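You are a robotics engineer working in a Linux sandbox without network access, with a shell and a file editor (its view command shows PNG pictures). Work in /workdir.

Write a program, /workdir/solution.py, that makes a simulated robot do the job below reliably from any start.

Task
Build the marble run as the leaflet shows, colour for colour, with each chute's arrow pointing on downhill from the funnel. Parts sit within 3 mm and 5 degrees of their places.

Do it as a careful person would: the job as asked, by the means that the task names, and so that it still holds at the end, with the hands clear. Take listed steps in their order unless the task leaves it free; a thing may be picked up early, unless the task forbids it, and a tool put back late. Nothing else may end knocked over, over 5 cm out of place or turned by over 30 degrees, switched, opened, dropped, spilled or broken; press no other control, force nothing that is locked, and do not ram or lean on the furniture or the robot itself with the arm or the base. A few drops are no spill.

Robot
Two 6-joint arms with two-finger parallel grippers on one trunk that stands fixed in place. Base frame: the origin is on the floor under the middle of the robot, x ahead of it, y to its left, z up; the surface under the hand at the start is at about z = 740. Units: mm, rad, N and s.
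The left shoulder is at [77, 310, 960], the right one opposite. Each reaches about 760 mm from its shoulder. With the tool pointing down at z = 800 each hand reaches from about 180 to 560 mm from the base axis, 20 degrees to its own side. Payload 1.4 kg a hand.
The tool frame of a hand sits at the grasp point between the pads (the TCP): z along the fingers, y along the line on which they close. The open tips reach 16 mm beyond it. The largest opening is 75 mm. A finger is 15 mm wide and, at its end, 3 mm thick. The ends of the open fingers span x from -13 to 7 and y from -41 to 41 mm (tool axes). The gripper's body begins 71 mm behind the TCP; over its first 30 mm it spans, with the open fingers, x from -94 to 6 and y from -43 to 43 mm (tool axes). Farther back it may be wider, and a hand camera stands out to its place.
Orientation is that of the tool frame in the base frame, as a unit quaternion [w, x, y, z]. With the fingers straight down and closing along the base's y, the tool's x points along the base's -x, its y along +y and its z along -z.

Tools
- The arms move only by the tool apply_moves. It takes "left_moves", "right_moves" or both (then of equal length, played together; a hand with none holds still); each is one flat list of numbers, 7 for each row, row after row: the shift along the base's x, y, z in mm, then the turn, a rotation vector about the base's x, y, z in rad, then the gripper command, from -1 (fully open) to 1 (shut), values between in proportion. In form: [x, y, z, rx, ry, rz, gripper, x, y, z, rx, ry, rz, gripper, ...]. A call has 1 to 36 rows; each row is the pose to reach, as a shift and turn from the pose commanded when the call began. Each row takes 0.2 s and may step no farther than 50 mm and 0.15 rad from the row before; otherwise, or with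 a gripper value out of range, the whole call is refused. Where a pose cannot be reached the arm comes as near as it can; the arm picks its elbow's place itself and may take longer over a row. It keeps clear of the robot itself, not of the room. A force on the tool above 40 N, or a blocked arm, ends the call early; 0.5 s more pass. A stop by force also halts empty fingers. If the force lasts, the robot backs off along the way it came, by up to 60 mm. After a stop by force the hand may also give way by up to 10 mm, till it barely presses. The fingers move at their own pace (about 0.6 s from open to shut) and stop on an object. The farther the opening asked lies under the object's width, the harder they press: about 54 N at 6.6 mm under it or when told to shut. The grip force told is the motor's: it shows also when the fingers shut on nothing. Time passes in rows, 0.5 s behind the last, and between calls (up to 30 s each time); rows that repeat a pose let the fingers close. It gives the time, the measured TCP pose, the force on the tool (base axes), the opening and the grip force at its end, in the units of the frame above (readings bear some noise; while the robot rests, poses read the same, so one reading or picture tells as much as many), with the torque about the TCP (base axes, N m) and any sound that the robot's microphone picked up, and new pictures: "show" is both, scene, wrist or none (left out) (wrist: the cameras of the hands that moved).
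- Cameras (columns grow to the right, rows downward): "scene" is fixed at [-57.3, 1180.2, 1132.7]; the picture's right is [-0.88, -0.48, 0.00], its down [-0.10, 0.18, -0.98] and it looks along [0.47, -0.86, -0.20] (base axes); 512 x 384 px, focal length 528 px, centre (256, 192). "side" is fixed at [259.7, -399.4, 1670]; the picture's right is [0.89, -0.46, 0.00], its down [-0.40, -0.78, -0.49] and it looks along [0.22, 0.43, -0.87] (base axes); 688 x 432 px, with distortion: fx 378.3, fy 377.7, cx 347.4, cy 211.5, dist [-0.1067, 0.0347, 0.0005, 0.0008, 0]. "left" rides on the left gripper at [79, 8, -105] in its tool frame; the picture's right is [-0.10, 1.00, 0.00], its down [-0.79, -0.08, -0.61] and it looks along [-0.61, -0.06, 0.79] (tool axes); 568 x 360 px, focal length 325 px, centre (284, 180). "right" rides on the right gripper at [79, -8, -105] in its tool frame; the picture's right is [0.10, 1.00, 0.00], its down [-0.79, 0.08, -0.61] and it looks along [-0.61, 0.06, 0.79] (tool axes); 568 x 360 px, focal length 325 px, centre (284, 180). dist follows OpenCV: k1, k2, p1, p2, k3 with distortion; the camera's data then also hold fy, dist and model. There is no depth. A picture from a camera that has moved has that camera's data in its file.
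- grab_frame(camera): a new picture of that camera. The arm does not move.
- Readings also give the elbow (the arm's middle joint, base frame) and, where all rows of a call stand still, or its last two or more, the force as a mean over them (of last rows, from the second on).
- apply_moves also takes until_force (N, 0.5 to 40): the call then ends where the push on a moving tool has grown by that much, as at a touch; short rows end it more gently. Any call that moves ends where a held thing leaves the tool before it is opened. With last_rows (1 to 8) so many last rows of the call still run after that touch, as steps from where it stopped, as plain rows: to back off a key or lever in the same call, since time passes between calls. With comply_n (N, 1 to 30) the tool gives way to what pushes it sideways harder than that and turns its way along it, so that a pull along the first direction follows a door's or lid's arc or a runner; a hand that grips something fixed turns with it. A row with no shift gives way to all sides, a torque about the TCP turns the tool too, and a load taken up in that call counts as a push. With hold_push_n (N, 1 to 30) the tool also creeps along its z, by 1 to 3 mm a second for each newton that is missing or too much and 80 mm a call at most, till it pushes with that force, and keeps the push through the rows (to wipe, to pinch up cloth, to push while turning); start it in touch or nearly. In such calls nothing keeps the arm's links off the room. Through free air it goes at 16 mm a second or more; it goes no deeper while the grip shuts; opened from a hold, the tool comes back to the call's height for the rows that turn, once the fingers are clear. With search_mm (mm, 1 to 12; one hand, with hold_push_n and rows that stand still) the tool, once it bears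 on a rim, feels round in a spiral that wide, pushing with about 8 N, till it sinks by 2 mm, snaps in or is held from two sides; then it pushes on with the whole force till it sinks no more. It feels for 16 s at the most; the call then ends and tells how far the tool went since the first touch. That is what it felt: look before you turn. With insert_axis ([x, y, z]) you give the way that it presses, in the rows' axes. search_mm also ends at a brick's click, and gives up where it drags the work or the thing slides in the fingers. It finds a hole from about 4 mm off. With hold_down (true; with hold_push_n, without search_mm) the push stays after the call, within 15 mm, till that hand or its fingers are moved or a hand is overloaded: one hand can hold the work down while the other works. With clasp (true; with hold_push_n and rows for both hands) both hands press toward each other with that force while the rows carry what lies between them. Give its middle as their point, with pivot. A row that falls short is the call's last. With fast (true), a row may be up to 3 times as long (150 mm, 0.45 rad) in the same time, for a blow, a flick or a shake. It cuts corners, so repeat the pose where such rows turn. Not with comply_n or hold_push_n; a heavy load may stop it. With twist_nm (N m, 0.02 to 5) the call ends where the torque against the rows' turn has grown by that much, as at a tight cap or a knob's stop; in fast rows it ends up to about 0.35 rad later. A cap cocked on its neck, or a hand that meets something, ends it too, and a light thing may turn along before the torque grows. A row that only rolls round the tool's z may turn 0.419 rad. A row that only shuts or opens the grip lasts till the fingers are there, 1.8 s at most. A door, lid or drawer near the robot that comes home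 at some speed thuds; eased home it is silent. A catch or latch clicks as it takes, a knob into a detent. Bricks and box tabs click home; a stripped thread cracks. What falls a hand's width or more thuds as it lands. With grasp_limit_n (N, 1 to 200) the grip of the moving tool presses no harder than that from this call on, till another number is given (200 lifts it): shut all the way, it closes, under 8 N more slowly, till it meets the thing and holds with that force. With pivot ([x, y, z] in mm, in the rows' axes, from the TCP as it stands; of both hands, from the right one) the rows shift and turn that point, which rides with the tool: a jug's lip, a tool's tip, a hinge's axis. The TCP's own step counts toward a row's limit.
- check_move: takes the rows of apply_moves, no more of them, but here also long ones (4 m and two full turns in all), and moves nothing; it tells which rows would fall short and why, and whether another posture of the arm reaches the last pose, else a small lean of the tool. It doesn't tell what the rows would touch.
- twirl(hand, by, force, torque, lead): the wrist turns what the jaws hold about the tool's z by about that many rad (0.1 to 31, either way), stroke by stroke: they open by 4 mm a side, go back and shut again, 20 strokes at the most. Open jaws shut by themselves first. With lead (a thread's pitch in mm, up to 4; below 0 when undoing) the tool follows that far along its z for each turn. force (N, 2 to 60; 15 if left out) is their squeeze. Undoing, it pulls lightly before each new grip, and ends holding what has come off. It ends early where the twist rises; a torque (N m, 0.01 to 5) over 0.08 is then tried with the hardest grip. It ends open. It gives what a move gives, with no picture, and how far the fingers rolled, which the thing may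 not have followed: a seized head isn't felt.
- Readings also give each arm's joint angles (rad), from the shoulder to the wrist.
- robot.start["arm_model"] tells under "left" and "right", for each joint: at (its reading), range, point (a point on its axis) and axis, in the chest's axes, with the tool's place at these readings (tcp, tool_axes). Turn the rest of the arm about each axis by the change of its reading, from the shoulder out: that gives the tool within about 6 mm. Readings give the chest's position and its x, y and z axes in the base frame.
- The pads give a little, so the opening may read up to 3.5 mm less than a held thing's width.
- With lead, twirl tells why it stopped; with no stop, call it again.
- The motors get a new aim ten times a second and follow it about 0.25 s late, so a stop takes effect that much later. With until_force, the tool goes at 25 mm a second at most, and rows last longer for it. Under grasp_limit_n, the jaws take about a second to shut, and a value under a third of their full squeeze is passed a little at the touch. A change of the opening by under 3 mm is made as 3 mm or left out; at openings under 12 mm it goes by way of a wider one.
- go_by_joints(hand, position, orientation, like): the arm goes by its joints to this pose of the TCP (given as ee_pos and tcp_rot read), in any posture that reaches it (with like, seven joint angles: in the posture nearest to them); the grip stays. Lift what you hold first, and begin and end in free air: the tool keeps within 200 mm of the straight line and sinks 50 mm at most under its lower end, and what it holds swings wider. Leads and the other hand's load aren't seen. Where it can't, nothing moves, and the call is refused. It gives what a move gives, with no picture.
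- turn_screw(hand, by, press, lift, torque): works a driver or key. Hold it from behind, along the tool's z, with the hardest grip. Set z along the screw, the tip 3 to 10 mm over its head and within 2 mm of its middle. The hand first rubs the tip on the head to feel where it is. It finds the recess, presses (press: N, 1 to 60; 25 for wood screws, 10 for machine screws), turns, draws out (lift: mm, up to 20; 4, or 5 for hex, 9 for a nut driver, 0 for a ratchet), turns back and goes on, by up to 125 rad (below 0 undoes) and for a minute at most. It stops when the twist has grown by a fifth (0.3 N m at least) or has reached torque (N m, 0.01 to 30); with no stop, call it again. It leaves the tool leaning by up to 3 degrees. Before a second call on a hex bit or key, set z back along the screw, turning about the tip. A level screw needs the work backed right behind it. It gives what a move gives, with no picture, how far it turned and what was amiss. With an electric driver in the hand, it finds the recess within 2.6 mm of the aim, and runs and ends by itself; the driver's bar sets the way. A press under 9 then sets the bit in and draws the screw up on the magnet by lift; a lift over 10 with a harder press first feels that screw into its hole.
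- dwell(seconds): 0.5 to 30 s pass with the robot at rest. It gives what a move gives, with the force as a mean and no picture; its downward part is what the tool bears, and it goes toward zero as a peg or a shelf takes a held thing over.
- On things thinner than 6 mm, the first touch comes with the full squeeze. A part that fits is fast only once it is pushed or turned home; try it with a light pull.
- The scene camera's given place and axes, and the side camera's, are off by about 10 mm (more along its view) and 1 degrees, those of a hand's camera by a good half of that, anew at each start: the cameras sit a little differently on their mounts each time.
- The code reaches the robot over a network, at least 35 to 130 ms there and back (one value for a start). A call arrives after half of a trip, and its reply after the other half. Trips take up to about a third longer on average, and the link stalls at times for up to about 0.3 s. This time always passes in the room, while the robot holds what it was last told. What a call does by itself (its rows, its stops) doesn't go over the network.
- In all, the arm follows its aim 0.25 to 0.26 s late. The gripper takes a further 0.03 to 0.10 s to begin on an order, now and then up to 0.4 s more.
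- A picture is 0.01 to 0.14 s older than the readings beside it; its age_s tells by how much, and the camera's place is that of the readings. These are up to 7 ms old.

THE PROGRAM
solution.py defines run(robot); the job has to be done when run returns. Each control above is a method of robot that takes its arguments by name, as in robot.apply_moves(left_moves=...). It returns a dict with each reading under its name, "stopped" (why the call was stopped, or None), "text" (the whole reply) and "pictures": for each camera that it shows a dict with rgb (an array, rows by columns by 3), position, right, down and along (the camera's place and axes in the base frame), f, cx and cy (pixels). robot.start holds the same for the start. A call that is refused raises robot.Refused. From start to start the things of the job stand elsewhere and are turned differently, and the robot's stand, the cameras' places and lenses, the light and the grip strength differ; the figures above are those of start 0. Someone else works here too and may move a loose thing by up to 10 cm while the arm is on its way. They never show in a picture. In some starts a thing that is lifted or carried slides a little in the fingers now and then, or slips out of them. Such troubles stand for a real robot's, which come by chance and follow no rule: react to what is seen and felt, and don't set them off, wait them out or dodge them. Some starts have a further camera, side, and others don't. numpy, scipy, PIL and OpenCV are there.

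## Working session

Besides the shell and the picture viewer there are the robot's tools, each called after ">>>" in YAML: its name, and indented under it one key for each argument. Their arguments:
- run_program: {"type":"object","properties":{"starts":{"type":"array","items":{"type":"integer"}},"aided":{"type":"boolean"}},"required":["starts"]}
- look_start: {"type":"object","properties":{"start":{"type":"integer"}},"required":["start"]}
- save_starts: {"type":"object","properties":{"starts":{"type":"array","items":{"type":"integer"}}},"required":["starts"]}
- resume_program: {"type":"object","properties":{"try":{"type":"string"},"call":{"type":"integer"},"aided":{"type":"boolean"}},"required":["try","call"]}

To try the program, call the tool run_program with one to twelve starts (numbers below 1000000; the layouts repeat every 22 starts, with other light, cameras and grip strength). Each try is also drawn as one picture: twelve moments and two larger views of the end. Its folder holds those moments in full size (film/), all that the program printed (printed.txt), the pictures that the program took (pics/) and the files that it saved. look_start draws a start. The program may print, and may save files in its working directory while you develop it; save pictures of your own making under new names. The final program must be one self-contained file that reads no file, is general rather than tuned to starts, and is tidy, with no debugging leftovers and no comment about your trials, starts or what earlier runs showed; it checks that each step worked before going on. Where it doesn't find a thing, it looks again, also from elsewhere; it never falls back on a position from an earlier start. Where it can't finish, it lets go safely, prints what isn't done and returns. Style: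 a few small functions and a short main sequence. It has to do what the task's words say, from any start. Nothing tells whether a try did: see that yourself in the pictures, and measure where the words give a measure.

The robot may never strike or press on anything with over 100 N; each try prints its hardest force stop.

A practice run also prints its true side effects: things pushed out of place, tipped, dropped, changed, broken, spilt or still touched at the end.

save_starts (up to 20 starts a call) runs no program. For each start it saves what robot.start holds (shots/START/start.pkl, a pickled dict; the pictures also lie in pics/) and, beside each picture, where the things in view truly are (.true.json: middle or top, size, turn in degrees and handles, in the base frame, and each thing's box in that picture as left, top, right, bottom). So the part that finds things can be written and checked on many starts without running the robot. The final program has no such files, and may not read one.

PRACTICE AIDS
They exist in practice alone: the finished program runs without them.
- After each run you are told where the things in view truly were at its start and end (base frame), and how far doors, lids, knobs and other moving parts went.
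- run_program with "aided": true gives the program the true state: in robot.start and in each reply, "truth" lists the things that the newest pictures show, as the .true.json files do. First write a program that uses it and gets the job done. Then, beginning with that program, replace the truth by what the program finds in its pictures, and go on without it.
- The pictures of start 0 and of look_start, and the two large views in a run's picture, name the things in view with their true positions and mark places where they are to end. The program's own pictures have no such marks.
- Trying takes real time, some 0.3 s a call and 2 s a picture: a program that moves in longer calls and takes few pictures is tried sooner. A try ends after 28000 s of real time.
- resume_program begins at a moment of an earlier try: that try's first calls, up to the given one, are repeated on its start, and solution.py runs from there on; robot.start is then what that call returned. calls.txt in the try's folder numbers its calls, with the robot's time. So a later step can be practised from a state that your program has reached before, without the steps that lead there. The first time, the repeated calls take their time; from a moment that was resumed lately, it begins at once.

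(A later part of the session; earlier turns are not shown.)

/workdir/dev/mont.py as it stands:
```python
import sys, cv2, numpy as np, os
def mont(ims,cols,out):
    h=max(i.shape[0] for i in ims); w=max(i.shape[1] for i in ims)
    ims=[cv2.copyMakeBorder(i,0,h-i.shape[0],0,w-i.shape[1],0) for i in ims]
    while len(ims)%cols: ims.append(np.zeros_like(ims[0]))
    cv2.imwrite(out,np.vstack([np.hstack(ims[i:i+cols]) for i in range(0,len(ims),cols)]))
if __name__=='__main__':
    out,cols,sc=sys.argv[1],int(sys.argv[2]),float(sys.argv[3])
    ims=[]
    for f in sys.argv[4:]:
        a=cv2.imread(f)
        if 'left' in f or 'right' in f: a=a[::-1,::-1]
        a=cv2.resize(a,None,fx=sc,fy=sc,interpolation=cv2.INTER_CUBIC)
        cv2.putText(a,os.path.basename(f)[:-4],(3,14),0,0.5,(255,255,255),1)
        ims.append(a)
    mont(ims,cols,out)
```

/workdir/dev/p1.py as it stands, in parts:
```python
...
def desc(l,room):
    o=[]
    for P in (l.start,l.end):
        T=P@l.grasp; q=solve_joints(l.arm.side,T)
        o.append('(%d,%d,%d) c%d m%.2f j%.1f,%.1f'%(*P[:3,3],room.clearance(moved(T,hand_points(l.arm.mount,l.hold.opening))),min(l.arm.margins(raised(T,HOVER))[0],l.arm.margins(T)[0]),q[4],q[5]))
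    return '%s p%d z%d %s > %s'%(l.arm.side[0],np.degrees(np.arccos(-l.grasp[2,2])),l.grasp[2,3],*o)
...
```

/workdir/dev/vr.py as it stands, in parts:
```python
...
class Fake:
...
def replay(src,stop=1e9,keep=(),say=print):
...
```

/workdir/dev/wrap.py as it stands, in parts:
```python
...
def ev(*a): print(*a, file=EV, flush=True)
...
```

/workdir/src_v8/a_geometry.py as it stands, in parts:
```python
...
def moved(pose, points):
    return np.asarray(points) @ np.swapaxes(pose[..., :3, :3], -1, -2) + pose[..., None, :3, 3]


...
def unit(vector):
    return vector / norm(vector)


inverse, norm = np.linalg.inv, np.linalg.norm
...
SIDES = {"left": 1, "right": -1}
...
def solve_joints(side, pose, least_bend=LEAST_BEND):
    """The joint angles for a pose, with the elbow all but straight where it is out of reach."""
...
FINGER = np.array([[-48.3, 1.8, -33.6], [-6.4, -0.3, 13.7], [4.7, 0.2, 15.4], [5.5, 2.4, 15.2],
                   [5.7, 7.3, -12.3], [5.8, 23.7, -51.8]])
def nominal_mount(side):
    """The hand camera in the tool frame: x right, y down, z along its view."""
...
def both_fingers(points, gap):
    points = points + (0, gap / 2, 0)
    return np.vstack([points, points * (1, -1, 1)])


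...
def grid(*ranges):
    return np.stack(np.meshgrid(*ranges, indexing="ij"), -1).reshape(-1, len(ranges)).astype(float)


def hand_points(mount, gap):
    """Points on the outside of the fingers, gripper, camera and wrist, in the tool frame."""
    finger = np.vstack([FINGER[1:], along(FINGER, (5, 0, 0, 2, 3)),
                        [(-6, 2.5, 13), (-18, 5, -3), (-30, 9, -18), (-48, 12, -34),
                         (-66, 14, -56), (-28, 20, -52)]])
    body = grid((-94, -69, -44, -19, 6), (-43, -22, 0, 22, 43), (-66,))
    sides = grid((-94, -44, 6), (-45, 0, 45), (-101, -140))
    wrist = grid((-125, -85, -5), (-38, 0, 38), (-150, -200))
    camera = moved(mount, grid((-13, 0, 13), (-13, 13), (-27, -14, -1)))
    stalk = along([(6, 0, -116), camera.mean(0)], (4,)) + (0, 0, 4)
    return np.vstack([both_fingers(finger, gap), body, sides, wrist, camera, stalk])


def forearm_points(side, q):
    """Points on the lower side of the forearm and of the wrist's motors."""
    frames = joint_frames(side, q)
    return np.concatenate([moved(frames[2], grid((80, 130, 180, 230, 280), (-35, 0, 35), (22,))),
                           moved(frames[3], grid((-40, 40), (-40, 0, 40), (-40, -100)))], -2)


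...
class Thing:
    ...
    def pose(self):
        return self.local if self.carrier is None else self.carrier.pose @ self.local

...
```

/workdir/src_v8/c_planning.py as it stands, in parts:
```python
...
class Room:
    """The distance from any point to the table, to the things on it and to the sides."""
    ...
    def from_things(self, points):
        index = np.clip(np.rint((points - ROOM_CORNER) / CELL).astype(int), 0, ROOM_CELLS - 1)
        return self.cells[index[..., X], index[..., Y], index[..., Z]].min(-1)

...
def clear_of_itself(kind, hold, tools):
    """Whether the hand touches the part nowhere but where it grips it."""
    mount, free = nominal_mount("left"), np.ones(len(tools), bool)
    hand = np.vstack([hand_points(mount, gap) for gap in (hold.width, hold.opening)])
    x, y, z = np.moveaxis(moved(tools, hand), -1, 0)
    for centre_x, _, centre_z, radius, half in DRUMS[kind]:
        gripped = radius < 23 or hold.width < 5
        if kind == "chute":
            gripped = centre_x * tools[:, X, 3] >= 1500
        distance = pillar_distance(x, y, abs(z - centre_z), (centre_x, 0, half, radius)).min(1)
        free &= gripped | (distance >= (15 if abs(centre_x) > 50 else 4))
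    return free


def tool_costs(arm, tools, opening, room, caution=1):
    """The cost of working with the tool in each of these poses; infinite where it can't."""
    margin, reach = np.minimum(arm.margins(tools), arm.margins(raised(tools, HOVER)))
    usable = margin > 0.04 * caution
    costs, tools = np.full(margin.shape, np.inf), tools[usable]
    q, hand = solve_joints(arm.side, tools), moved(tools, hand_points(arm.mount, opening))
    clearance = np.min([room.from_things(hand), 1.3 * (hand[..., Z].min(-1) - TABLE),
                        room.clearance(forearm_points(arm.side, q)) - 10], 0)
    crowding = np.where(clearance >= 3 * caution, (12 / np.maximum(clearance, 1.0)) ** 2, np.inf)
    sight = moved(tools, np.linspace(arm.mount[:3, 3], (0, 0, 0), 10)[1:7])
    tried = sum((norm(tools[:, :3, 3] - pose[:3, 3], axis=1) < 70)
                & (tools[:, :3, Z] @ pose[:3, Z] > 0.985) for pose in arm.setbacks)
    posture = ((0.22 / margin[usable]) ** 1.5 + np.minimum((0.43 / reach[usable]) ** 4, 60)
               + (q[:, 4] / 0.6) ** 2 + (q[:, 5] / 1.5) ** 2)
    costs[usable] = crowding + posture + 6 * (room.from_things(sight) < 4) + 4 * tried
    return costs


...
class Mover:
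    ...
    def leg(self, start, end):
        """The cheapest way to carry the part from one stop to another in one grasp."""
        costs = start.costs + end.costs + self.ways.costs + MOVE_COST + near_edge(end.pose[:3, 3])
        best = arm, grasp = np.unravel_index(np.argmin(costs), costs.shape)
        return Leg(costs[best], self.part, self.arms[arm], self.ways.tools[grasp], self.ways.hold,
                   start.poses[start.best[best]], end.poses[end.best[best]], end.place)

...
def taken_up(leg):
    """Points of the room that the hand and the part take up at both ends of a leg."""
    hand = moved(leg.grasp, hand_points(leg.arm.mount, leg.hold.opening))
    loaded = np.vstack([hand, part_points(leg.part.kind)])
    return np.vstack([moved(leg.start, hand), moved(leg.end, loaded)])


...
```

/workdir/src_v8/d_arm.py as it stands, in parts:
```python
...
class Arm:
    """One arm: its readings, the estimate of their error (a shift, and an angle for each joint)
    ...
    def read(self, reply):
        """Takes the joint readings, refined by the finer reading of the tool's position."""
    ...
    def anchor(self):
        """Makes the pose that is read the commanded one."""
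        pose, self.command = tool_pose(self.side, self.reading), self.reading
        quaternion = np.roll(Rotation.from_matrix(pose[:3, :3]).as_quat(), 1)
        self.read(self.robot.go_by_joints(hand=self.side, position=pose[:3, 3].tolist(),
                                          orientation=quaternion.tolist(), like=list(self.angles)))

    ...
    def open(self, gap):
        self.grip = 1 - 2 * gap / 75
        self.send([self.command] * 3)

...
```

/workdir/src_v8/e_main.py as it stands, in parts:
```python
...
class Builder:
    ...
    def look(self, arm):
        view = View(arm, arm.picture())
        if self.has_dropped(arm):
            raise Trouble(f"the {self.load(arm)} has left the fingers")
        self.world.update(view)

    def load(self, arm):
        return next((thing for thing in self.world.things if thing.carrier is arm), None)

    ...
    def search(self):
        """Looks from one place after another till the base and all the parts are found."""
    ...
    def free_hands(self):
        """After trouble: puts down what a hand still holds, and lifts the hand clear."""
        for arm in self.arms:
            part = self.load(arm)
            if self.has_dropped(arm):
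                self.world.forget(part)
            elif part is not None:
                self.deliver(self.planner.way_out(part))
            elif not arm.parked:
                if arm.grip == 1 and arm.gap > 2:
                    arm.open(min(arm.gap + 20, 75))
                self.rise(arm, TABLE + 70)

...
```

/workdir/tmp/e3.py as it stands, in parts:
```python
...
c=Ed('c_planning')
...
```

```bash
cd /workdir && grep -l "commanded pose is now" runs/0[23]*/ev.txt; python - <<'EOF'
import pickle,glob,re,numpy as np
np.set_printoptions(precision=1,suppress=True,linewidth=200)
for f in sorted(glob.glob('/workdir/runs/0[23]*/ev.txt')):
    m=re.search(r'! call (\d+) stopped in row \d+ \((\w+) hand\): (.{20})',open(f).read())
    if not m: continue
    try: C=pickle.load(open(f.replace('ev.txt','ctl.pkl'),'rb'))
    except Exception as e: continue
    n=int(m[1]); print(f[14:-7],n,m[2],m[3])
    for side in ('left','right'):
        for nm,sel in (('before',lambda c:c['call']<n),('after',lambda c:c['call']>n)):
            E=np.array([c['q']-c['path'][-1] for c in C if c['side']==side and sel(c) and len(c['path'])>2])
            if len(E)>3: print('  ',side,nm,len(E),1000*np.median(E,0))
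EOF
cd runs/034_start1116/pics && python /workdir/dev/mont.py /workdir/tmp/m.png 4 0.55 349_left.png 352_left.png 357_left.png 359_left.png 361_left.png 363_left.png 366_left.png 369_left.png
```

```text
runs/020_start1/ev.txt
runs/021_start3/ev.txt
runs/024_start11/ev.txt
runs/028_start62/ev.txt
runs/031_start98/ev.txt
020_start1 123 right the force on the too
   left before 17 [-1.1  0.4 -0.9 -0.2  0.5 -0.1]
   right before 23 [ 0.7  0.8 -1.1 -0.  -0.1  0.1]
   right after 11 [ 0.1 -0.5 -4.9 -1.1 -0.  -0. ]
021_start3 185 right the held thing left 
   left before 43 [-0.1  0.1 -2.1  1.9 -0.1 -0.1]
   left after 57 [ 4.1  8.9 -5.5 -7.  -5.2 -9.1]
   right before 26 [ 1.1  0.1  2.6 -1.7 -0.5 -1.7]
   right after 57 [ 0.7  0.4  0.  -1.3  0.3 -0.7]
024_start11 96 right the arm was blocked;
   left after 18 [ -3.6   7.1 -10.   16.6   4.5   3.2]
   right before 31 [-0.3 -1.1  1.1 -0.5 -0.1 -0. ]
   right after 24 [ 0.1 -1.  -0.2  0.  -0.2 -0.1]
028_start62 516 left the arm was blocked 
   left before 137 [ 0.1 -0.4 -1.2  0.4 -0.  -0. ]
   left after 12 [-0.8  0.5 -1.9 -4.3  0.2 -1.2]
   right before 41 [-0.2 -0.   0.7  0.4 -0.2 -0.1]
   right after 8 [ 0.4  1.4 -2.5  2.7 -1.4 -3.3]
031_start98 194 right the held thing left 
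   left before 50 [-0.3 -0.5 -0.2  1.3  0.2 -0. ]
   left after 26 [ 0.8  6.6  0.  -5.2 -0.1 -7.1]
   right before 23 [ 0.   0.6 -2.2  0.5 -0.3  0. ]
   right after 61 [ 0.2  0.3  0.7 -0.9  0.1 -0.1]
```

View /workdir/tmp/m.png

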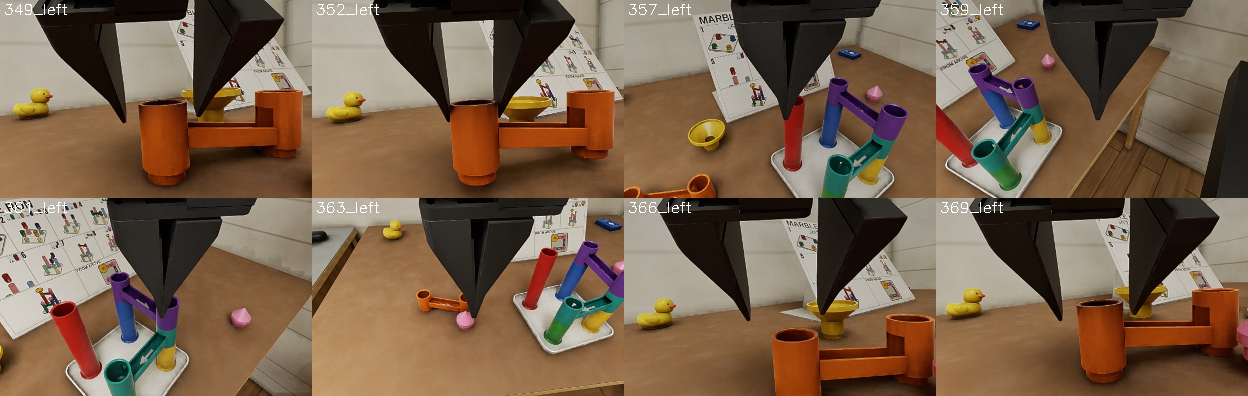

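```bash
cd /workdir && export OPENBLAS_NUM_THREADS=1 && python - <<'EOF'
p='src/e_main.py'; s=open(p).read()
a='''        """After trouble: puts down what a hand still holds, and lifts the hand clear."""
        for arm in self.arms:
            part = self.load(arm)
'''
b='''        """After trouble: puts down what a hand still holds, and lifts the hand clear. A stop of
        one arm has also changed the command of the one that is parked."""
        for arm in self.arms:
            part = self.load(arm)
            if arm.parked:
                arm.anchor()
'''
assert a in s
open(p,'w').write(s.replace(a,b))
EOF
n=$(grep -n "hand does not get" runs/035_start1118/ev.txt | head -1 | cut -d: -f1); sed -n "$((n-32)),$((n+22))p" runs/035_start1118/ev.txt | cut -c1-190
```

```text
    move 4 rows [-1.4  0.7 -9. ] err [ 0.   0.4 -0.8] bend 1.06
    move 2 rows [ 0.7 -0.5 -7.2] err [ 0.7 -0.5  1.9] bend 1.07
  look 80 (call 216) l 0.2s corr [ 0.3 -0.2  0.4] 0.1deg held s0.94 chg 0.4mm 0.5deg viserr [ 0.6  1.2 -0.7]
  look 81 (call 218) l 0.3s corr [-0.   0.3  0.2] 0.1deg ~teal chute(517,19,808)>teal chute(517,19,808)
    move 4 rows [ 0.   0.  24.6] err [ 0.8  0.1 -1.8] bend 1.00
   CARRIED teal chute(517,19,808) seated [-0.5 -0.3 -0. ]
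PLAN t388 call 219 red column(682,-132,739) right cost 16 pitch 64 z 56 to [460. 150. 740.] None margins 0.38 0.78
    move 23 rows [-214.3  359.5  112.9] err [-0.8  0.1 -0.3] bend 1.39
    move 28 rows [ 373.3  297.8 -173.2] err [0.  0.6 0.2] bend 1.03
  look 82 (call 223) r 0.1s corr [-1.8 -0.8  7. ] 0.8deg
    move 6 rows [  1.8   0.3 -36.4] err [ 6.   1.3 14.5] bend 0.99
  look 83 (call 225) r 0.1s corr [-0.4  0.2 -0.4] 0.2deg
    move 2 rows [ -6.6  -1.7 -15.6] err [ 5.9  1.1 14.1] bend 0.98
    move 2 rows [ -5.9  -1.2 -14.1] err [ 6.2  0.5 14.1] bend 0.98
    move 2 rows [ -6.2  -0.6 -14.1] err [ 5.8  0.8 13.6] bend 0.98
    move 2 rows [ -5.8  -0.7 -13.6] err [ 5.8  0.  13.6] bend 0.98
  look 84 (call 230) r 0.1s corr [-0.6  0.3 -0.1] 0.1deg
    move 2 rows [ -4.9  -0.5 -13.5] err [ 5.6  0.6 13.1] bend 0.97
    move 2 rows [ -5.5  -0.6 -13. ] err [ 5.6  0.6 13. ] bend 0.97
    move 2 rows [ -5.6  -0.6 -13. ] err [ 5.1  0.2 12.1] bend 0.97
    move 2 rows [ -5.   -0.3 -12.1] err [ 5.1  0.2 12.1] bend 0.97
  look 85 (call 235) r 0.1s corr [-0.3  0.3 -0. ] 0.1deg
    move 2 rows [ -4.7  -0.6 -12.1] err [ 5.   0.3 12. ] bend 0.97
    move 2 rows [ -5.   -0.3 -12. ] err [ 5.   0.3 12. ] bend 0.97
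    move 2 rows [ -5.   -0.3 -12. ] err [ 4.9  0.5 12. ] bend 0.97
    move 2 rows [ -4.9  -0.5 -12. ] err [ 4.9  0.5 12. ] bend 0.97
  look 86 (call 240) r 0.2s corr [-0.  -0.1 -0.1] 0.0deg
    move 2 rows [ -4.9  -0.4 -11.9] err [ 4.9  0.4 11.9] bend 0.97
    move 2 rows [ -4.9  -0.4 -11.9] err [ 4.9  0.4 11.9] bend 0.97
    move 2 rows [ -4.9  -0.4 -11.9] err [ 4.9  0.4 11.9] bend 0.97
    move 2 rows [ -4.9  -0.4 -11.9] err [ 5.   0.4 12. ] bend 0.97
   homed 8.8 [-4.9 -0.3 -7.4]
TROUBLE the hand does not get to the red column
    move 4 rows [-0.  -0.  18.2] err [-1.2  0.3  0.8] bend 0.97
PLAN t425 call 245 red column(682,-132,739) right cost 24 pitch 66 z 56 to [460. 150. 740.] None margins 0.26 0.65
    move 15 rows [-4.9  3.7 -2. ] err [-0.2 -0.8  0.6] bend 1.02
  look 87 (call 248) r 0.1s corr [ 2.9 -1.2 -1.4] 0.3deg
    move 5 rows [ -2.8   1.9 -28.1] err [0.1 1.7 1.2] bend 1.03
  look 88 (call 250) r 0.1s corr [-0.2 -0.6 -0.4] 0.3deg
   homed 1.5 [ 0.1 -1.  -1.2]
    move 4 rows [ 0. -0. 18.] err [-0.8 -1.6 -2.1] bend 1.04
  look 89 (call 253) r 0.1s corr [0. 0. 0.] 0.0deg held s1.00 chg 1.1mm 0.2deg viserr [ 2.2 -0.4  0.2]
   picked gap 34.7
    move 31 rows [-220.8  277.3    6.4] err [-2.1  2.5 -1.1] bend 1.39
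  look 90 (call 255) r 0.2s corr [ 1.8  0.7 -4.1] 0.8deg held s0.95 chg 0.6mm 0.3deg viserr [ 0.9  0.2 -0.3]
    move 4 rows [  0.2  -3.5 -17.6] err [0.5 0.1 1.4] bend 1.41
  look 91 (call 257) r 0.1s corr [-1.5  1.2  0.1] 0.2deg held s1.00 chg 0.4mm 0.2deg viserr [ 0.3  0.4 -0.1]
  look 92 (call 259) r 0.2s corr [-0.2 -0.2 -0.5] 0.1deg
    move 3 rows [-0.   0.  15.1] err [ 0.4 -0.1  2.1] bend 1.42
   CARRIED red column(459,151,740) staged 
PLAN t453 call 260 red column(459,151,740) left cost 10 pitch 45 z 38 to [632.   63.6 856.4] (('red',), 2) margins 0.70 0.68
    move 34 rows [-148.1 -579.5  183.3] err [ 0.8  0.7 -0. ] bend 1.29
    move 25 rows [ 151.6 -280.8 -169.6] err [ 0.1 -2.1 -1.2] bend 2.04
  look 93 (call 264) l 0.2s corr [0.1 1.  0.1] 0.3deg
    move 8 rows [  0.1   1.9 -49.8] err [-0.6  0.1 -0.4] bend 2.08
```

```bash
cd /workdir && export OPENBLAS_NUM_THREADS=1 && cat dev/vr.py | head -60; grep -n "purple" runs/035_start1118/ev.txt | cut -c1-220 | head
```

```text
"""vr.py [-v] runs...: open-loop replay of the logged pictures through the present vision; tells what is at odds with the truth."""
import sys,glob,pickle,os; sys.path.insert(0,'dev')
OFFLINE=True; IMS={}
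for f in sorted(glob.glob(os.environ.get('SRC','src')+'/*.py')): exec(compile(open(f).read(),f,'exec'))
exec(os.environ.get('SET',''))
np.set_printoptions(precision=1,suppress=True,linewidth=220)
exec(''.join(l for l in open('dev/wrap.py').read().split('def overlay')[1].split('def truth_of')[0].join(['def overlay',''])))
class Fake:
    def __init__(s,st): s.start=st
def centre(t): return moved(t.pose,[(0,0,{'base':15,'turret':28,'funnel':28}.get(t.kind,29))])[0]
def replay(src,stop=1e9,keep=(),say=print):
    L=pickle.load(open(src+'/log.pkl','rb')); E=pickle.load(open(src+'/events.pkl','rb'))
    arms={h:Arm(Fake(L[0][2]),h) for h in SIDES}; w=World(list(arms.values())); B=None; S=dict(ins=[],held=[],loose=[],bad=0,looks=0,sup=[]); v=None; known={}
    for e in E:
        c,a=e[1],arms[e[2]]; o=L[c][2]; a.read(o); load=next((t for t in w.things if t.carrier is a),None)
        if e[0]=='take':
            if load: w.forget(load)
            S['takes']=S.get('takes',0)+1; col,kind=e[3].split(); P=[t for t in w.parts(col,kind) if norm(t.pose[:3,3]-e[4][:3,3])<30]
            if not P: say(w.pictures,'TAKE of unknown',e[3]); t=Thing(col,kind,e[4]); w.put(t,e[4],ANYHOW); P=[t]
            t=min(P,key=lambda t:norm(t.pose[:3,3]-e[4][:3,3])); g=moved(inverse(t.pose)@a.pose,[TIP+8*INWARD])[0]
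            line=moved(inverse(t.pose)@e[4],[(*e[5],0)])[0]; w.take(t,a,HOLDS[kind],(*line[:2],g[2])); continue
        if e[0]=='let_go':
            if load: w.let_go(load,e[3] and Place(*e[3]))
            continue
        if e[0]=='forget':
            if load: w.forget(load)
            continue
        a.mount=e[3]
        if load is None and o[a.side+'_grasp_force']>20 and 30<a.gap<40 and w.base is not None:
            P=[t for t in w.things if t.place and norm((t.pose-a.pose)[:2,3])<35]
            if P: t=min(P,key=lambda t:norm((t.pose-a.pose)[:2,3])); w.put(w.base,towed(w.base.pose,t.pose[:3,3],(a.pose-a.pose_at(a.last_look))[:3,3]),RESTING)
        if load is not None:
            if isinstance(e[4],bool): load.rim=next((w.goal(p)[2,3]+10 for p in w.empty_places(load.colour,load.kind) if norm((w.goal(p)-load.pose)[:3,3])<25),740)
            else: load.rim=e[4]
        before={t:(t.pose.copy(),brief(t),t.place,centre(t)) for t in w.things}; v=View(a,cv2.imdecode(o['pictures'][a.side]['rgb'],1)); w.update(v); S['looks']+=1; n=w.pictures
        if n in keep: IMS[n]=overlay(v,w.things,'')
        T=o.get('truth'); 
        if T and w.base is not None:
            b=[u for u in T if 'base' in u['name']]
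            if b: B=shift((*b[0]['centre'][:2],740))@turn(Z,np.radians(b[0]['yaw']))
            M=B@inverse(w.base.pose); v.draw(w.things)
            def true(t,p): 
                U=[(norm(u['centre']-moved(M,[p])[0]),u) for u in T if u['name']==str(t)]; return min(U,key=lambda x:x[0],default=(999,None))
            notes=[]
            if load is not None and load in w.things:
                for pl in w.empty_places(load.colour,load.kind):
                    G=w.goal(pl); off=load.pose[:3,3]-G[:3,3]; d,u=true(load,centre(load))
                    if norm(off[:2])<8 and 11<off[2]<24 and u:
                        tg=B@seat(pl); F=moved(tg,FEET[pl.kind]); tops=[]
                        for x in T:
                            k=x['name'].split()[-1]
                            if k in('column','chute'): tops+=list(moved(shift(x['centre'])@turn(Z,np.radians(x['yaw'])),FEET[k]+(0,0,19)))
                        F=np.array([next((p for p in tops if norm(p-f)<6),f) for f in F]); h=28 if load.kind in('turret','funnel') else 29
                        err=centre(load)-G[:3,3]-(np.array(u['centre'])-F.mean(0)); r=unit((centre(load)-v.camera[:3,3])*(1,1,0))
                        yaw=(np.degrees(np.arctan2(*(inverse(G)@load.pose)[[1,0],0]))-(u['yaw']-np.degrees(np.arctan2(*(F[-1]-F[0])[[1,0]])))+180)%360-180 if load.kind=='chute' else 0
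                        S['ins'].append((S.get('takes',0),a.side[0],load.kind,n,err@r,np.cross(r,err)[2],err[2],yaw,np.degrees(np.arccos(-a.pose[2,2])),np.degrees(np.arccos(min(1,load.pose[2,2])))-u['tilt']))
            for t in w.things:
                if t is w.base: continue
                d,u=true(t,centre(t)); tilt=np.degrees(np.arccos(min(1,t.pose[2,2]))); m=v.match(t)
                if t not in before and (d>22 or abs(u['tilt']-tilt)>12): notes.append('FALSE +%s d%.0f'%(brief(t),d))
3:  look 1 (call 6) l 1.2s corr [ 1.9  0.2 -0.7] 1.9deg +white base(603,12,740) +blue column(432,-152,740) +green column(551,164,740) +orange chute(624,213,739) +pink turret(413,-229,739) +purple chute(536,-240,739) +tea
302:PLAN t495 call 281 purple chute(536,-240,739) right cost 11 pitch 45 z 52 to [567.3 -40.4 856.5] (('blue', 'yellow'), 2) margins 0.81 0.61
327:  look 110 (call 305) r 0.2s corr [0.6 0.1 0. ] 0.0deg ~purple chute(567,-41,856)>purple chute(567,-41,856)
329:   CARRIED purple chute(567,-41,856) seated [0.5 0.1 0.1]
```

```bash
cd /workdir && export OPENBLAS_NUM_THREADS=1 && cat > dev/blk.py <<'EOF'
"""blk.py run look: the points of the hand's model that are nearest to things at that look."""
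import sys; sys.path.insert(0,'dev')
from vr import *
w,v,S=replay(sys.argv[1],stop=int(sys.argv[2]),say=lambda *a:0); a=v.arm
print('looks',w.pictures,'pose',a.pose[:3,3],'pitch %.0f'%np.degrees(np.arccos(-a.pose[2,2])),'mount',a.mount[:3,3],'gap',a.gap)
H=hand_points(a.mount,a.gap); P=moved(a.pose,H); F=forearm_points(a.side,solve_joints(a.side,a.pose))
for t in w.things:
    R=Room([t]); d=R.from_things(P[:,None]); f=R.from_things(F)
    if d.min()<25: print(t,t.pose[:3,3],'forearm',f,*['\n   d%d tool %s world %s'%(d[i],H[i],P[i]) for i in np.argsort(d)[:4]])
print('lowest',P[:,2].min(),H[P[:,2].argmin()])
EOF
python dev/blk.py runs/035_start1118 83; python dev/blk.py runs/035_start1118 86;  python dev/blk.py runs/035_start1118 88; ls runs/035_start1118/film; python - <<'EOF'
import pickle
L=pickle.load(open('/workdir/runs/035_start1118/log.pkl','rb'))
for c in (223,225,230,240,250): print(c,L[c][2]['time'],L[c][2]['right_wrist_force'],[(u['name'],u['centre'],u['yaw'],u['tilt']) for u in L[c][2].get('truth',[]) if 'purple' in u['name']])
EOF
```

```text
looks 83 pose [ 681.9 -134.8  812.2] pitch 66 mount [ 67.3 -13.5 -86.6] gap 53.8
purple chute [ 537.2 -239.1  739.9] forearm 40 
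   d20 tool [  74.8   -1.5 -116. ] world [ 563.6 -202.8  790.9] 
   d25 tool [  95.3   -3.7 -100.2] world [ 570.1 -201.9  765.7] 
   d30 tool [  93.9  -16.6 -100.1] world [ 577.1 -212.8  767.1] 
   d30 tool [  67.    -0.5 -105.7] world [ 574.1 -195.8  793.8]
red column [ 682.8 -132.4  739.5] forearm 40 
   d11 tool [ 4.7 27.1 15.4] world [ 679.3 -105.3  801.4] 
   d13 tool [  4.7 -27.1  15.4] world [ 705.7 -152.6  801.9] 
   d13 tool [ 5.5 29.3 15.2] world [ 677.8 -103.6  800.7] 
   d13 tool [ 5.5 30.5  8.3] world [ 671.7 -105.6  803.5]
lowest 765.7159209714358 [  95.3   -3.7 -100.2]
looks 86 pose [ 680.6 -136.5  808.6] pitch 65 mount [ 67.3 -13.5 -86.6] gap 53.8
purple chute [ 537.2 -239.1  739.9] forearm 40 
   d22 tool [  74.8   -1.5 -116. ] world [ 561.8 -204.2  789.6] 
   d22 tool [  95.3   -3.7 -100.2] world [ 567.8 -203.3  764.3] 
   d28 tool [  93.9  -16.6 -100.1] world [ 574.7 -214.3  765.6] 
   d28 tool [  73.4  -14.4 -115.9] world [ 568.7 -215.1  790.9]
red column [ 683.2 -132.6  739.5] forearm 40 
   d8 tool [ 4.7 27.1 15.4] world [ 677.9 -106.9  797.8] 
   d11 tool [ 5.5 29.3 15.2] world [ 676.4 -105.3  797.2] 
   d11 tool [ 5.5 30.5  8.3] world [ 670.3 -107.2  800. ] 
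   d14 tool [-6.4 26.6 13.7] world [ 680.9 -105.9  808.6]
lowest 764.3119421462084 [  95.3   -3.7 -100.2]
looks 88 pose [ 674.5 -131.5  798. ] pitch 66 mount [ 67.3 -13.5 -86.6] gap 53.8
blue column [621.3 -46.3 760.5] forearm 40 
   d16 tool [  5.8  50.6 -51.8] world [625.7 -80.1 814.1] 
   d20 tool [  5.8  47.9 -45.2] world [631.7 -83.  811.4] 
   d25 tool [  6.  43. -66.] world [612.5 -87.6 819.7] 
   d29 tool [  5.8  42.4 -32. ] world [643.6 -88.6 806. ]
purple chute [ 537.2 -239.1  739.9] forearm 40 
   d12 tool [  92.4  -29.5 -100. ] world [ 545.  -158.8  754.5] 
   d12 tool [  71.9  -27.3 -115.8] world [ 539.  -156.6  779.7] 
   d20 tool [  64.   -26.3 -105.5] world [ 551.7 -155.8  782.6] 
   d22 tool [ 84.5 -28.5 -89.7] world [ 557.7 -158.   757.4]
red column [ 683.1 -132.5  739.5] forearm 40 
   d7 tool [  4.7 -27.1  15.4] world [ 686.2 -158.7  787.3] 
   d8 tool [ -6.4 -26.6  13.7] world [ 689.2 -158.3  798.1] 
   d10 tool [ -6.  -29.4  13. ] world [ 688.4 -161.1  798. ] 
   d10 tool [ 4.7 27.1 15.4] world [ 687.1 -104.5  787.5]
blue column [621.4 -46.3 808.5] forearm 40 
   d16 tool [  5.8  50.6 -51.8] world [625.7 -80.1 814.1] 
   d20 tool [  5.8  47.9 -45.2] world [631.7 -83.  811.4] 
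   d24 tool [-19.  43. -66.] world [622.8 -87.8 842.5] 
   d25 tool [  6.  43. -66.] world [612.5 -87.6 819.7]
lowest 751.9680533528654 [  95.3   -3.7 -100.2]
00_0s.png
01_23s.png
02_62s.png
03_90s.png
04_121s.png
05_176s.png
06_228s.png
07_328s.png
08_407s.png
09_507s.png
10_704s.png
11_779s.png
223 402.8 [0.5, -0.6, 1.7] [('purple chute', [537.0, -239.0, 769.0], 99.0, 0)]
225 405.6 [-6.3, -0.2, 4.2] [('purple chute', [546.0, -237.0, 772.0], 99.0, 17)]
230 410.4 [-6.1, -0.7, 4.8] [('purple chute', [545.0, -238.0, 771.0], 99.0, 15)]
240 420.0 [-4.4, -0.5, 3.3] [('purple chute', [545.0, -238.0, 771.0], 99.0, 16)]
250 434.8 [-4.2, -1.9, 2.7] [('purple chute', [536.0, -239.0, 769.0], 99.0, 0)]
```

```bash
cd /workdir && export OPENBLAS_NUM_THREADS=1 && python - <<'EOF'
import cv2,pickle,glob,numpy as np
np.set_printoptions(precision=1,suppress=True,linewidth=200)
a=cv2.imread('runs/035_start1118/film/08_407s.png'); print(a.shape); cv2.imwrite('tmp/m.png',cv2.resize(a,None,fx=1.8,fy=1.8,interpolation=cv2.INTER_CUBIC))
exec(open('src/a_geometry.py').read())
M=[]
for f in sorted(glob.glob('runs/03[0125]*/events.pkl')):
    E=pickle.load(open(f,'rb'))
    for s in SIDES:
        m=[e[3] for e in E if e[0]=='look' and e[2]==s][-1]; M.append((inverse(nominal_mount(s))@m)[:3,3])
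M=np.array(M); print(len(M),'mount offsets in camera axes: sd',M.std(0),'min',M.min(0),'max',M.max(0))
L=pickle.load(open('runs/035_start1118/log.pkl','rb')); p=L[0][2]['pictures']['right']; print({k:v for k,v in p.items() if k!='rgb'})
EOF
```

```text
(400, 640, 3)
78 mount offsets in camera axes: sd [4.1 3.4 6.8] min [ -9.3  -7.8 -12.8] max [ 9.1  7.5 21.1]
{'position': array([ 144.8, -501.2, 1122.6]), 'right': array([-0.1,  1. , -0. ]), 'down': array([0.8, 0.1, 0.6]), 'along': array([ 0.6,  0. , -0.8]), 'f': 324.8, 'cx': 284.0, 'cy': 180.0, 'age_s': 0.088}
```

View /workdir/tmp/m.png

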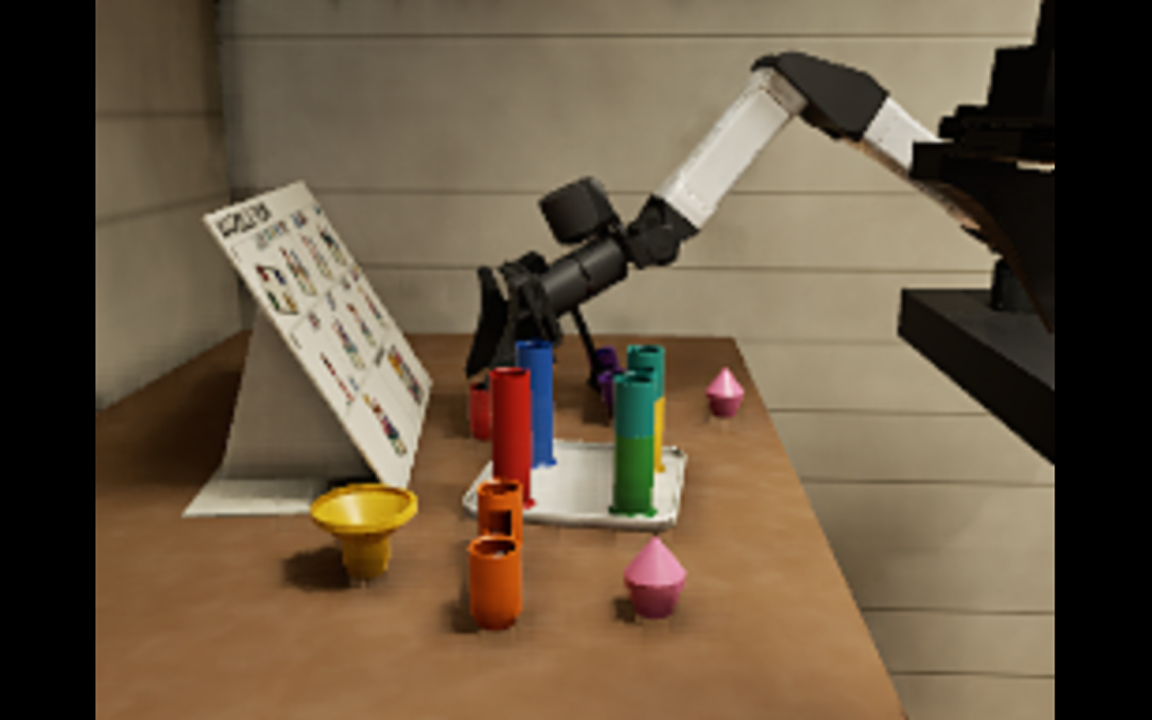

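```bash
cd /workdir && export OPENBLAS_NUM_THREADS=1 && cat >> dev/blk.py <<'EOF'
N=hand_points(nominal_mount(a.side),a.gap)[-16:]; P=moved(a.pose,N)
for t in w.things:
    d=Room([t]).from_things(P[:,None])
    if d.min()<25: print('nominal:',t,d.min(),N[d.argmin()],P[d.argmin()])
print('nominal lowest',P[:,2].min())
EOF
python dev/blk.py runs/035_start1118 83 | grep nominal; python dev/blk.py runs/035_start1118 88 | grep nominal
python - <<'EOF'
import cv2,pickle,glob,numpy as np,json
np.set_printoptions(precision=1,suppress=True,linewidth=200)
exec(open('src/a_geometry.py').read())
R=[]
for f in sorted(glob.glob('runs/0[23]*/events.pkl')):
    try: E=pickle.load(open(f,'rb'))
    except Exception: continue
    for s in SIDES:
        m=[e[3] for e in E if e[0]=='look' and e[2]==s]
        if m: R.append((f[5:-11],s,(inverse(nominal_mount(s))@m[-1])[:3,3],m[-1][:3,3]))
R.sort(key=lambda r:r[2][2])
for r in R[:5]+R[-6:]: print(*r)
EOF
```

```text
nominal: purple chute 4 [ 107.     2.4 -118.1] [ 548.8 -206.9  762.3]
nominal lowest 762.2992838082006
nominal lowest 748.7088031118204
030_start78 right [ -0.1   2.1 -12.8] [  85.1   -8.6 -116.1]
022_start6 right [  2.5   1.7 -12.7] [  85.6   -6.  -115.8]
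031_start88 left [  2.5   2.2 -10.1] [  83.1   10.7 -114.1]
024_start0 left [-0.5 -2.9 -9.9] [  87.4    8.1 -110.8]
020_start0 left [-0.8 -2.9 -9.9] [  87.4    7.9 -110.8]
030_start84 right [-2.1 -4.2 12.4] [ 74.5  -9.4 -92.3]
035_start1116 right [ 4.1 -2.1 12.6] [ 73.4  -3.1 -93.4]
031_start89 left [-7.5  1.  12.8] [ 71.1  -0.5 -95.2]
030_start78 left [ 2.   2.4 15.9] [ 67.3   8.6 -93.6]
030_start87 left [ 4.6  5.9 16.6] [ 63.7  10.9 -95.2]
035_start1118 right [-6.8 -2.3 21.1] [ 67.3 -13.5 -86.6]
```

```bash
cd /workdir && export OPENBLAS_NUM_THREADS=1 && cat > tmp/cam.py <<'EOF'
import sys; sys.path.insert(0,'dev')
from vr import *
import json
ims=[]
for r in ['030_start87','030_start78','031_start89','031_start88','024_start0','035_start1118']:
  E=pickle.load(open(f'runs/{r}/events.pkl','rb')); L=pickle.load(open(f'runs/{r}/log.pkl','rb'))
  for cam in ('scene','side'):
    if not os.path.exists(f'runs/{r}/pics/000_{cam}.png'): continue
    s='right' if '1118' in r else 'left'
    m=[e[3] for e in E if e[0]=='look' and e[2]==s][-1]; a=Arm(Fake(L[0][2]),s)
    J=json.load(open(f'runs/{r}/pics/000_{cam}.json')); im=cv2.imread(f'runs/{r}/pics/000_{cam}.png')
    R=np.array([J['right'],J['down'],J['along']]); K=np.array([[J['f'],0,J['cx']],[0,J.get('fy',J['f']),J['cy']],[0,0,1]])
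    def px(P): return cv2.projectPoints((moved(a.pose,P)-J['position'])@R.T,np.zeros(3),np.zeros(3),K,np.array(J.get('dist',[0]*5),float))[0][:,0]
    box=grid((-13,13),(-13,13),(-27,-1)); c=px(np.array([[30,0,-80.]]))[0]
    if not(0<c[0]<im.shape[1] and 0<c[1]<im.shape[0]): continue
    k=3; im=cv2.resize((255*(im/255)**.6).astype(np.uint8),None,fx=k,fy=k,interpolation=cv2.INTER_CUBIC)
    for P,col in ((moved(nominal_mount(s),box),(0,255,0)),(moved(m,box),(0,0,255))): cv2.polylines(im,[cv2.convexHull(np.int32(px(P)*k))],True,col,1)
    for p in px(both_fingers(FINGER[2:3],a.gap)): cv2.circle(im,tuple(np.int32(p*k).tolist()),3,(255,255,0),1)
    im=cv2.getRectSubPix(im,(400,400),tuple(map(float,c*k))); cv2.putText(im,r+cam,(3,14),0,.5,(255,255,255)); ims.append(im)
from mont import mont
mont(ims[:6],3,'tmp/m.png'); print(len(ims))
EOF
python tmp/cam.py
```

```text
9
```

View /workdir/tmp/m.png

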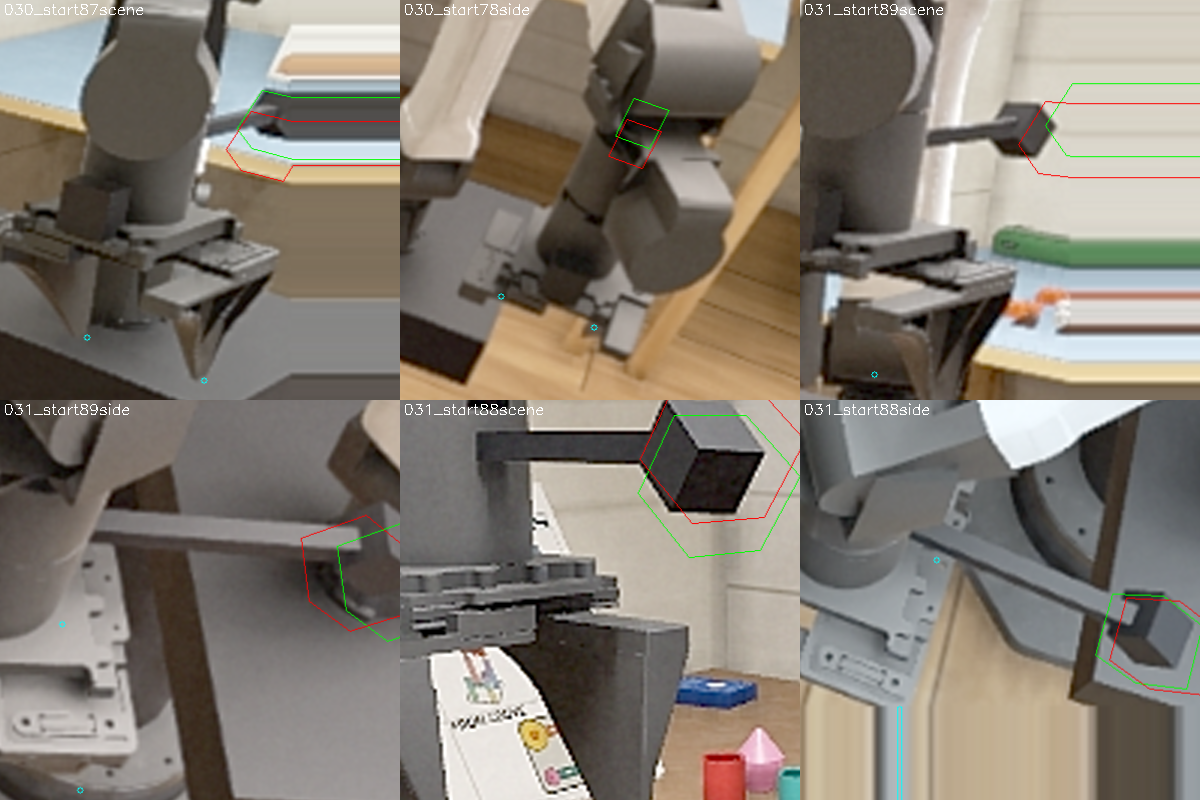

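```bash
cd /workdir && export OPENBLAS_NUM_THREADS=1 && cat > tmp/cam2.py <<'EOF'
import sys; sys.path.insert(0,'dev')
from vr import *
import json
R0=[]
for f in sorted(glob.glob('runs/0[23]*/events.pkl')):
    r=f[5:-11]
    try: E=pickle.load(open(f,'rb'))
    except Exception: continue
    m=[e[3] for e in E if e[0]=='look' and e[2]=='left']
    if not m or not os.path.exists(f'runs/{r}/pics/000_scene.json'): continue
    J=json.load(open(f'runs/{r}/pics/000_scene.json')); H=json.load(open(f'runs/{r}/pics/000_left.json'))
    R=np.array([J['right'],J['down'],J['along']]); M=np.eye(4); M[:3,:3]=np.transpose([H['right'],H['down'],H['along']]); M[:3,3]=H['position']; T=M@inverse(nominal_mount('left'))
    P=(moved(T,[(-10,0,-90),(110,0,-120),(0,0,15)])-J['position'])@R.T; p=P[:,:2]/P[:,2:]*J['f']+(J['cx'],J['cy'])
    side=abs(unit(T[:3,3]-J['position'])@T[:3,1])
    if (p>15).all() and (p<(2*J['cx']-15,2*J['cy']-15)).all() and side>.8: R0.append((m[-1][2,3]-m[-1][0,3],r,m[-1][:3,3],p[0],J['f']/P[0,2],side))
R0.sort(key=lambda x:x[0]); ims=[]; seen=set(); R0=[x for x in R0 if not (x[1][4:] in seen or seen.add(x[1][4:]))]
for _,r,m,c,s,side in R0[:3]+R0[-3:]:
    im=cv2.imread(f'runs/{r}/pics/000_scene.png'); k=1.7/s
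    im=cv2.resize((255*(im/255)**.6).astype(np.uint8),None,fx=k,fy=k,interpolation=cv2.INTER_CUBIC)
    im=cv2.getRectSubPix(im,(420,330),tuple(map(float,c*k+(20,40)))); cv2.putText(im,'%s %s %.2f'%(r,m,side),(3,14),0,.45,(0,0,255)); ims.append(im)
from mont import mont
mont(ims,3,'tmp/m.png'); print(len(R0))
EOF
python tmp/cam2.py
```

```text
15
```

View /workdir/tmp/m.png

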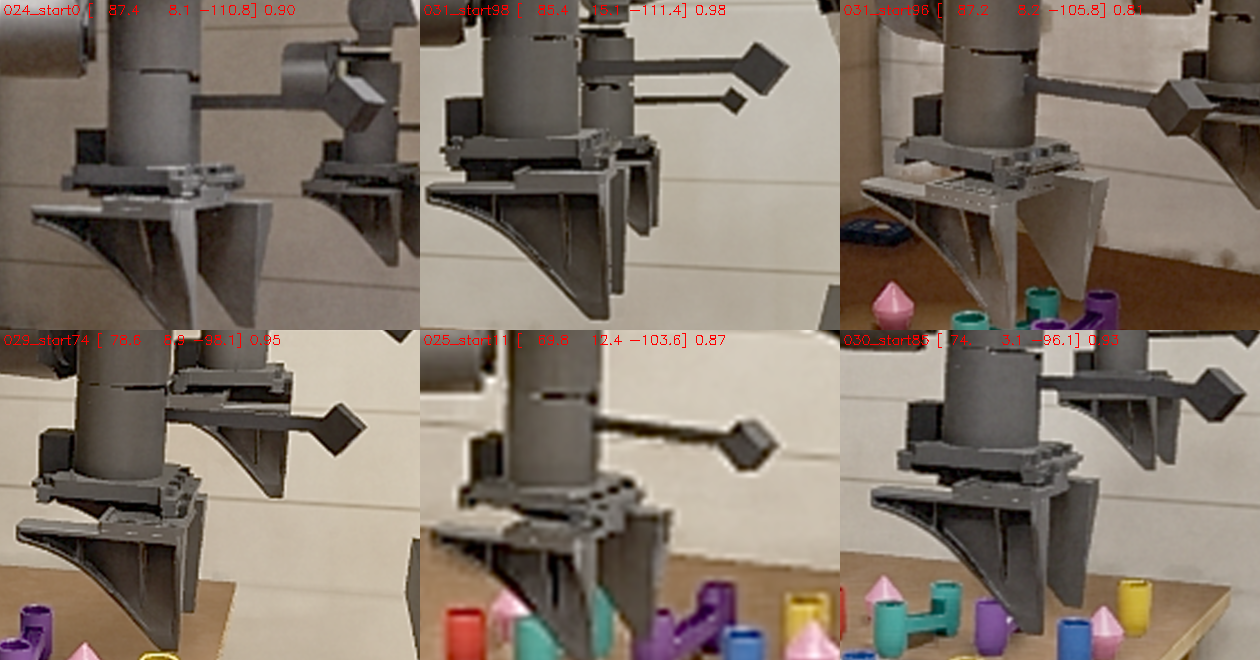

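```bash
cd /workdir && export OPENBLAS_NUM_THREADS=1 && python - <<'EOF'
import re
def sub(p,pairs):
    s=open(p).read()
    for a,b in pairs:
        assert a in s,(p,a)
        s=s.replace(a,b)
    open(p,'w').write(s)
sub('src/a_geometry.py',[('def hand_points(mount, gap):','def hand_points(side, gap):'),
 ('camera = moved(mount, grid(','camera = moved(nominal_mount(side), grid(')])
sub('src/c_planning.py',[('''    mount, free = nominal_mount("left"), np.ones(len(tools), bool)
    hand = np.vstack([hand_points(mount, gap) for gap in (hold.width, hold.opening)])
''','''    free = np.ones(len(tools), bool)
    hand = np.vstack([hand_points("left", gap) for gap in (hold.width, hold.opening)])
'''),('hand_points(arm.mount,','hand_points(arm.side,'),('hand_points(leg.arm.mount,','hand_points(leg.arm.side,')])
sub('src/e_main.py',[('hand_points(arm.mount,','hand_points(arm.side,')])
EOF
grep -n "hand_points" src/*.py | cut -c1-140; sed -i 's/hand_points(l.arm.mount/hand_points(l.arm.side/' dev/p1.py; sed -i 's/hand_points(a.mount/hand_points(a.side/; s/hand_points(nominal_mount(a.side)/hand_points(a.side/' dev/blk.py
cat > dev/nm.py <<'EOF'
"""nm.py runs...: near misses: things that are shifted or tilted though no hand is at them."""
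import sys,pickle,numpy as np
norm=np.linalg.norm
for r in sys.argv[1:]:
    try: L=pickle.load(open(r+'/log.pkl','rb')); E=pickle.load(open(r+'/events.pkl','rb'))
    except Exception: continue
    last={}; notes=[]; base=None
    takes=[(e[1],e[3]) for e in E if e[0]=='take']; ends=[e[1] for e in E if e[0] in('let_go','forget')]
    for c,(n,kw,o) in enumerate(L):
        T=o.get('truth') or []
        if not o.get('pictures'): continue
        busy=[nm for t,nm in takes if t-3<=c<=min([x for x in ends if x>=t],default=1e9)+3]
        for u in T:
            p=np.array(u['centre']); seen=last.setdefault(u['name'],[])
            i=min(range(len(seen)),key=lambda i:norm(seen[i][0]-p),default=None)
            if i is None or norm(seen[i][0]-p)>25: seen.append([p,u['tilt']]); continue
            d=norm(seen[i][0]-p); built=p[2]>780 or 'base' in u['name']
            if u['name'] not in busy and u['tilt']>=(4 if built else 2) and u['tilt']>seen[i][1]+1: notes.append('%s@%d tilt%d%s'%(u['name'],c,u['tilt'],'B'*int(built)))
            elif u['name'] not in busy and not built and d>2.2 and seen[i][0][2]<772 and not seen[i][1]: notes.append('%s@%d d%.0f'%(u['name'],c,d))
            seen[i]=[p,u['tilt']]
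    if notes: print(r[5:],'; '.join(notes[:8]),len(notes))
EOF
python dev/nm.py runs/029_* runs/03[0125]_*
```

```text
src/a_geometry.py:186:def hand_points(side, gap):
src/c_planning.py:127:    hand = np.vstack([hand_points("left", gap) for gap in (hold.width, hold.opening)])
src/c_planning.py:143:    q, hand = solve_joints(arm.side, tools), moved(tools, hand_points(arm.side, opening))
src/c_planning.py:246:    hand = moved(leg.grasp, hand_points(leg.arm.side, leg.hold.opening))
src/e_main.py:66:        points, load, room = hand_points(arm.side, arm.gap), self.load(arm), self.room()
src/e_main.py:119:        points = hand_points(arm.side, arm.gap)
032_start25 red column@303 tilt4B; red column@303 tilt4B; red column@303 tilt4B 3
035_start1118 purple chute@225 tilt17 1
```

```bash
cd /workdir && export OPENBLAS_NUM_THREADS=1 && cp -r src src_v9 && cat > dev/stop.py <<'EOF'

_send = Arm.send; STOP = []
def send(a, commands, **options):
    if not STOP: STOP.append(40 + int(abs(a.robot.start['left_ee_pos'][0] * 977)) % 300)
    if a.robot.n >= STOP[0] and len(commands) > 15:
        STOP[0] = 1e9; ev('INJECTED STOP', a.side); return _send(a, commands, until_force=0.5, **options)
    return _send(a, commands, **options)
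Arm.send = send
EOF
cat src/*.py dev/wrap.py dev/stop.py > solution.py && python -m py_compile solution.py && TH=25 python dev/p1.py 18 | tail -3
```

```text
  TOW yellow column [-50.  10.] [-37.5  -3.8] -14deg strain 658>619 r p31 z51 (552,-42,760) c27 m0.87 j0.0,0.0 > (502,-32,760) c34 m1.15 j-0.0,-0.0
  teal chute None 10 r p27 z53 (608,-175,740) c37 m0.78 j-0.0,-0.0 > (490,-330,740) c32 m0.71 j0.5,1.2
  legs 16 time 9.2
```

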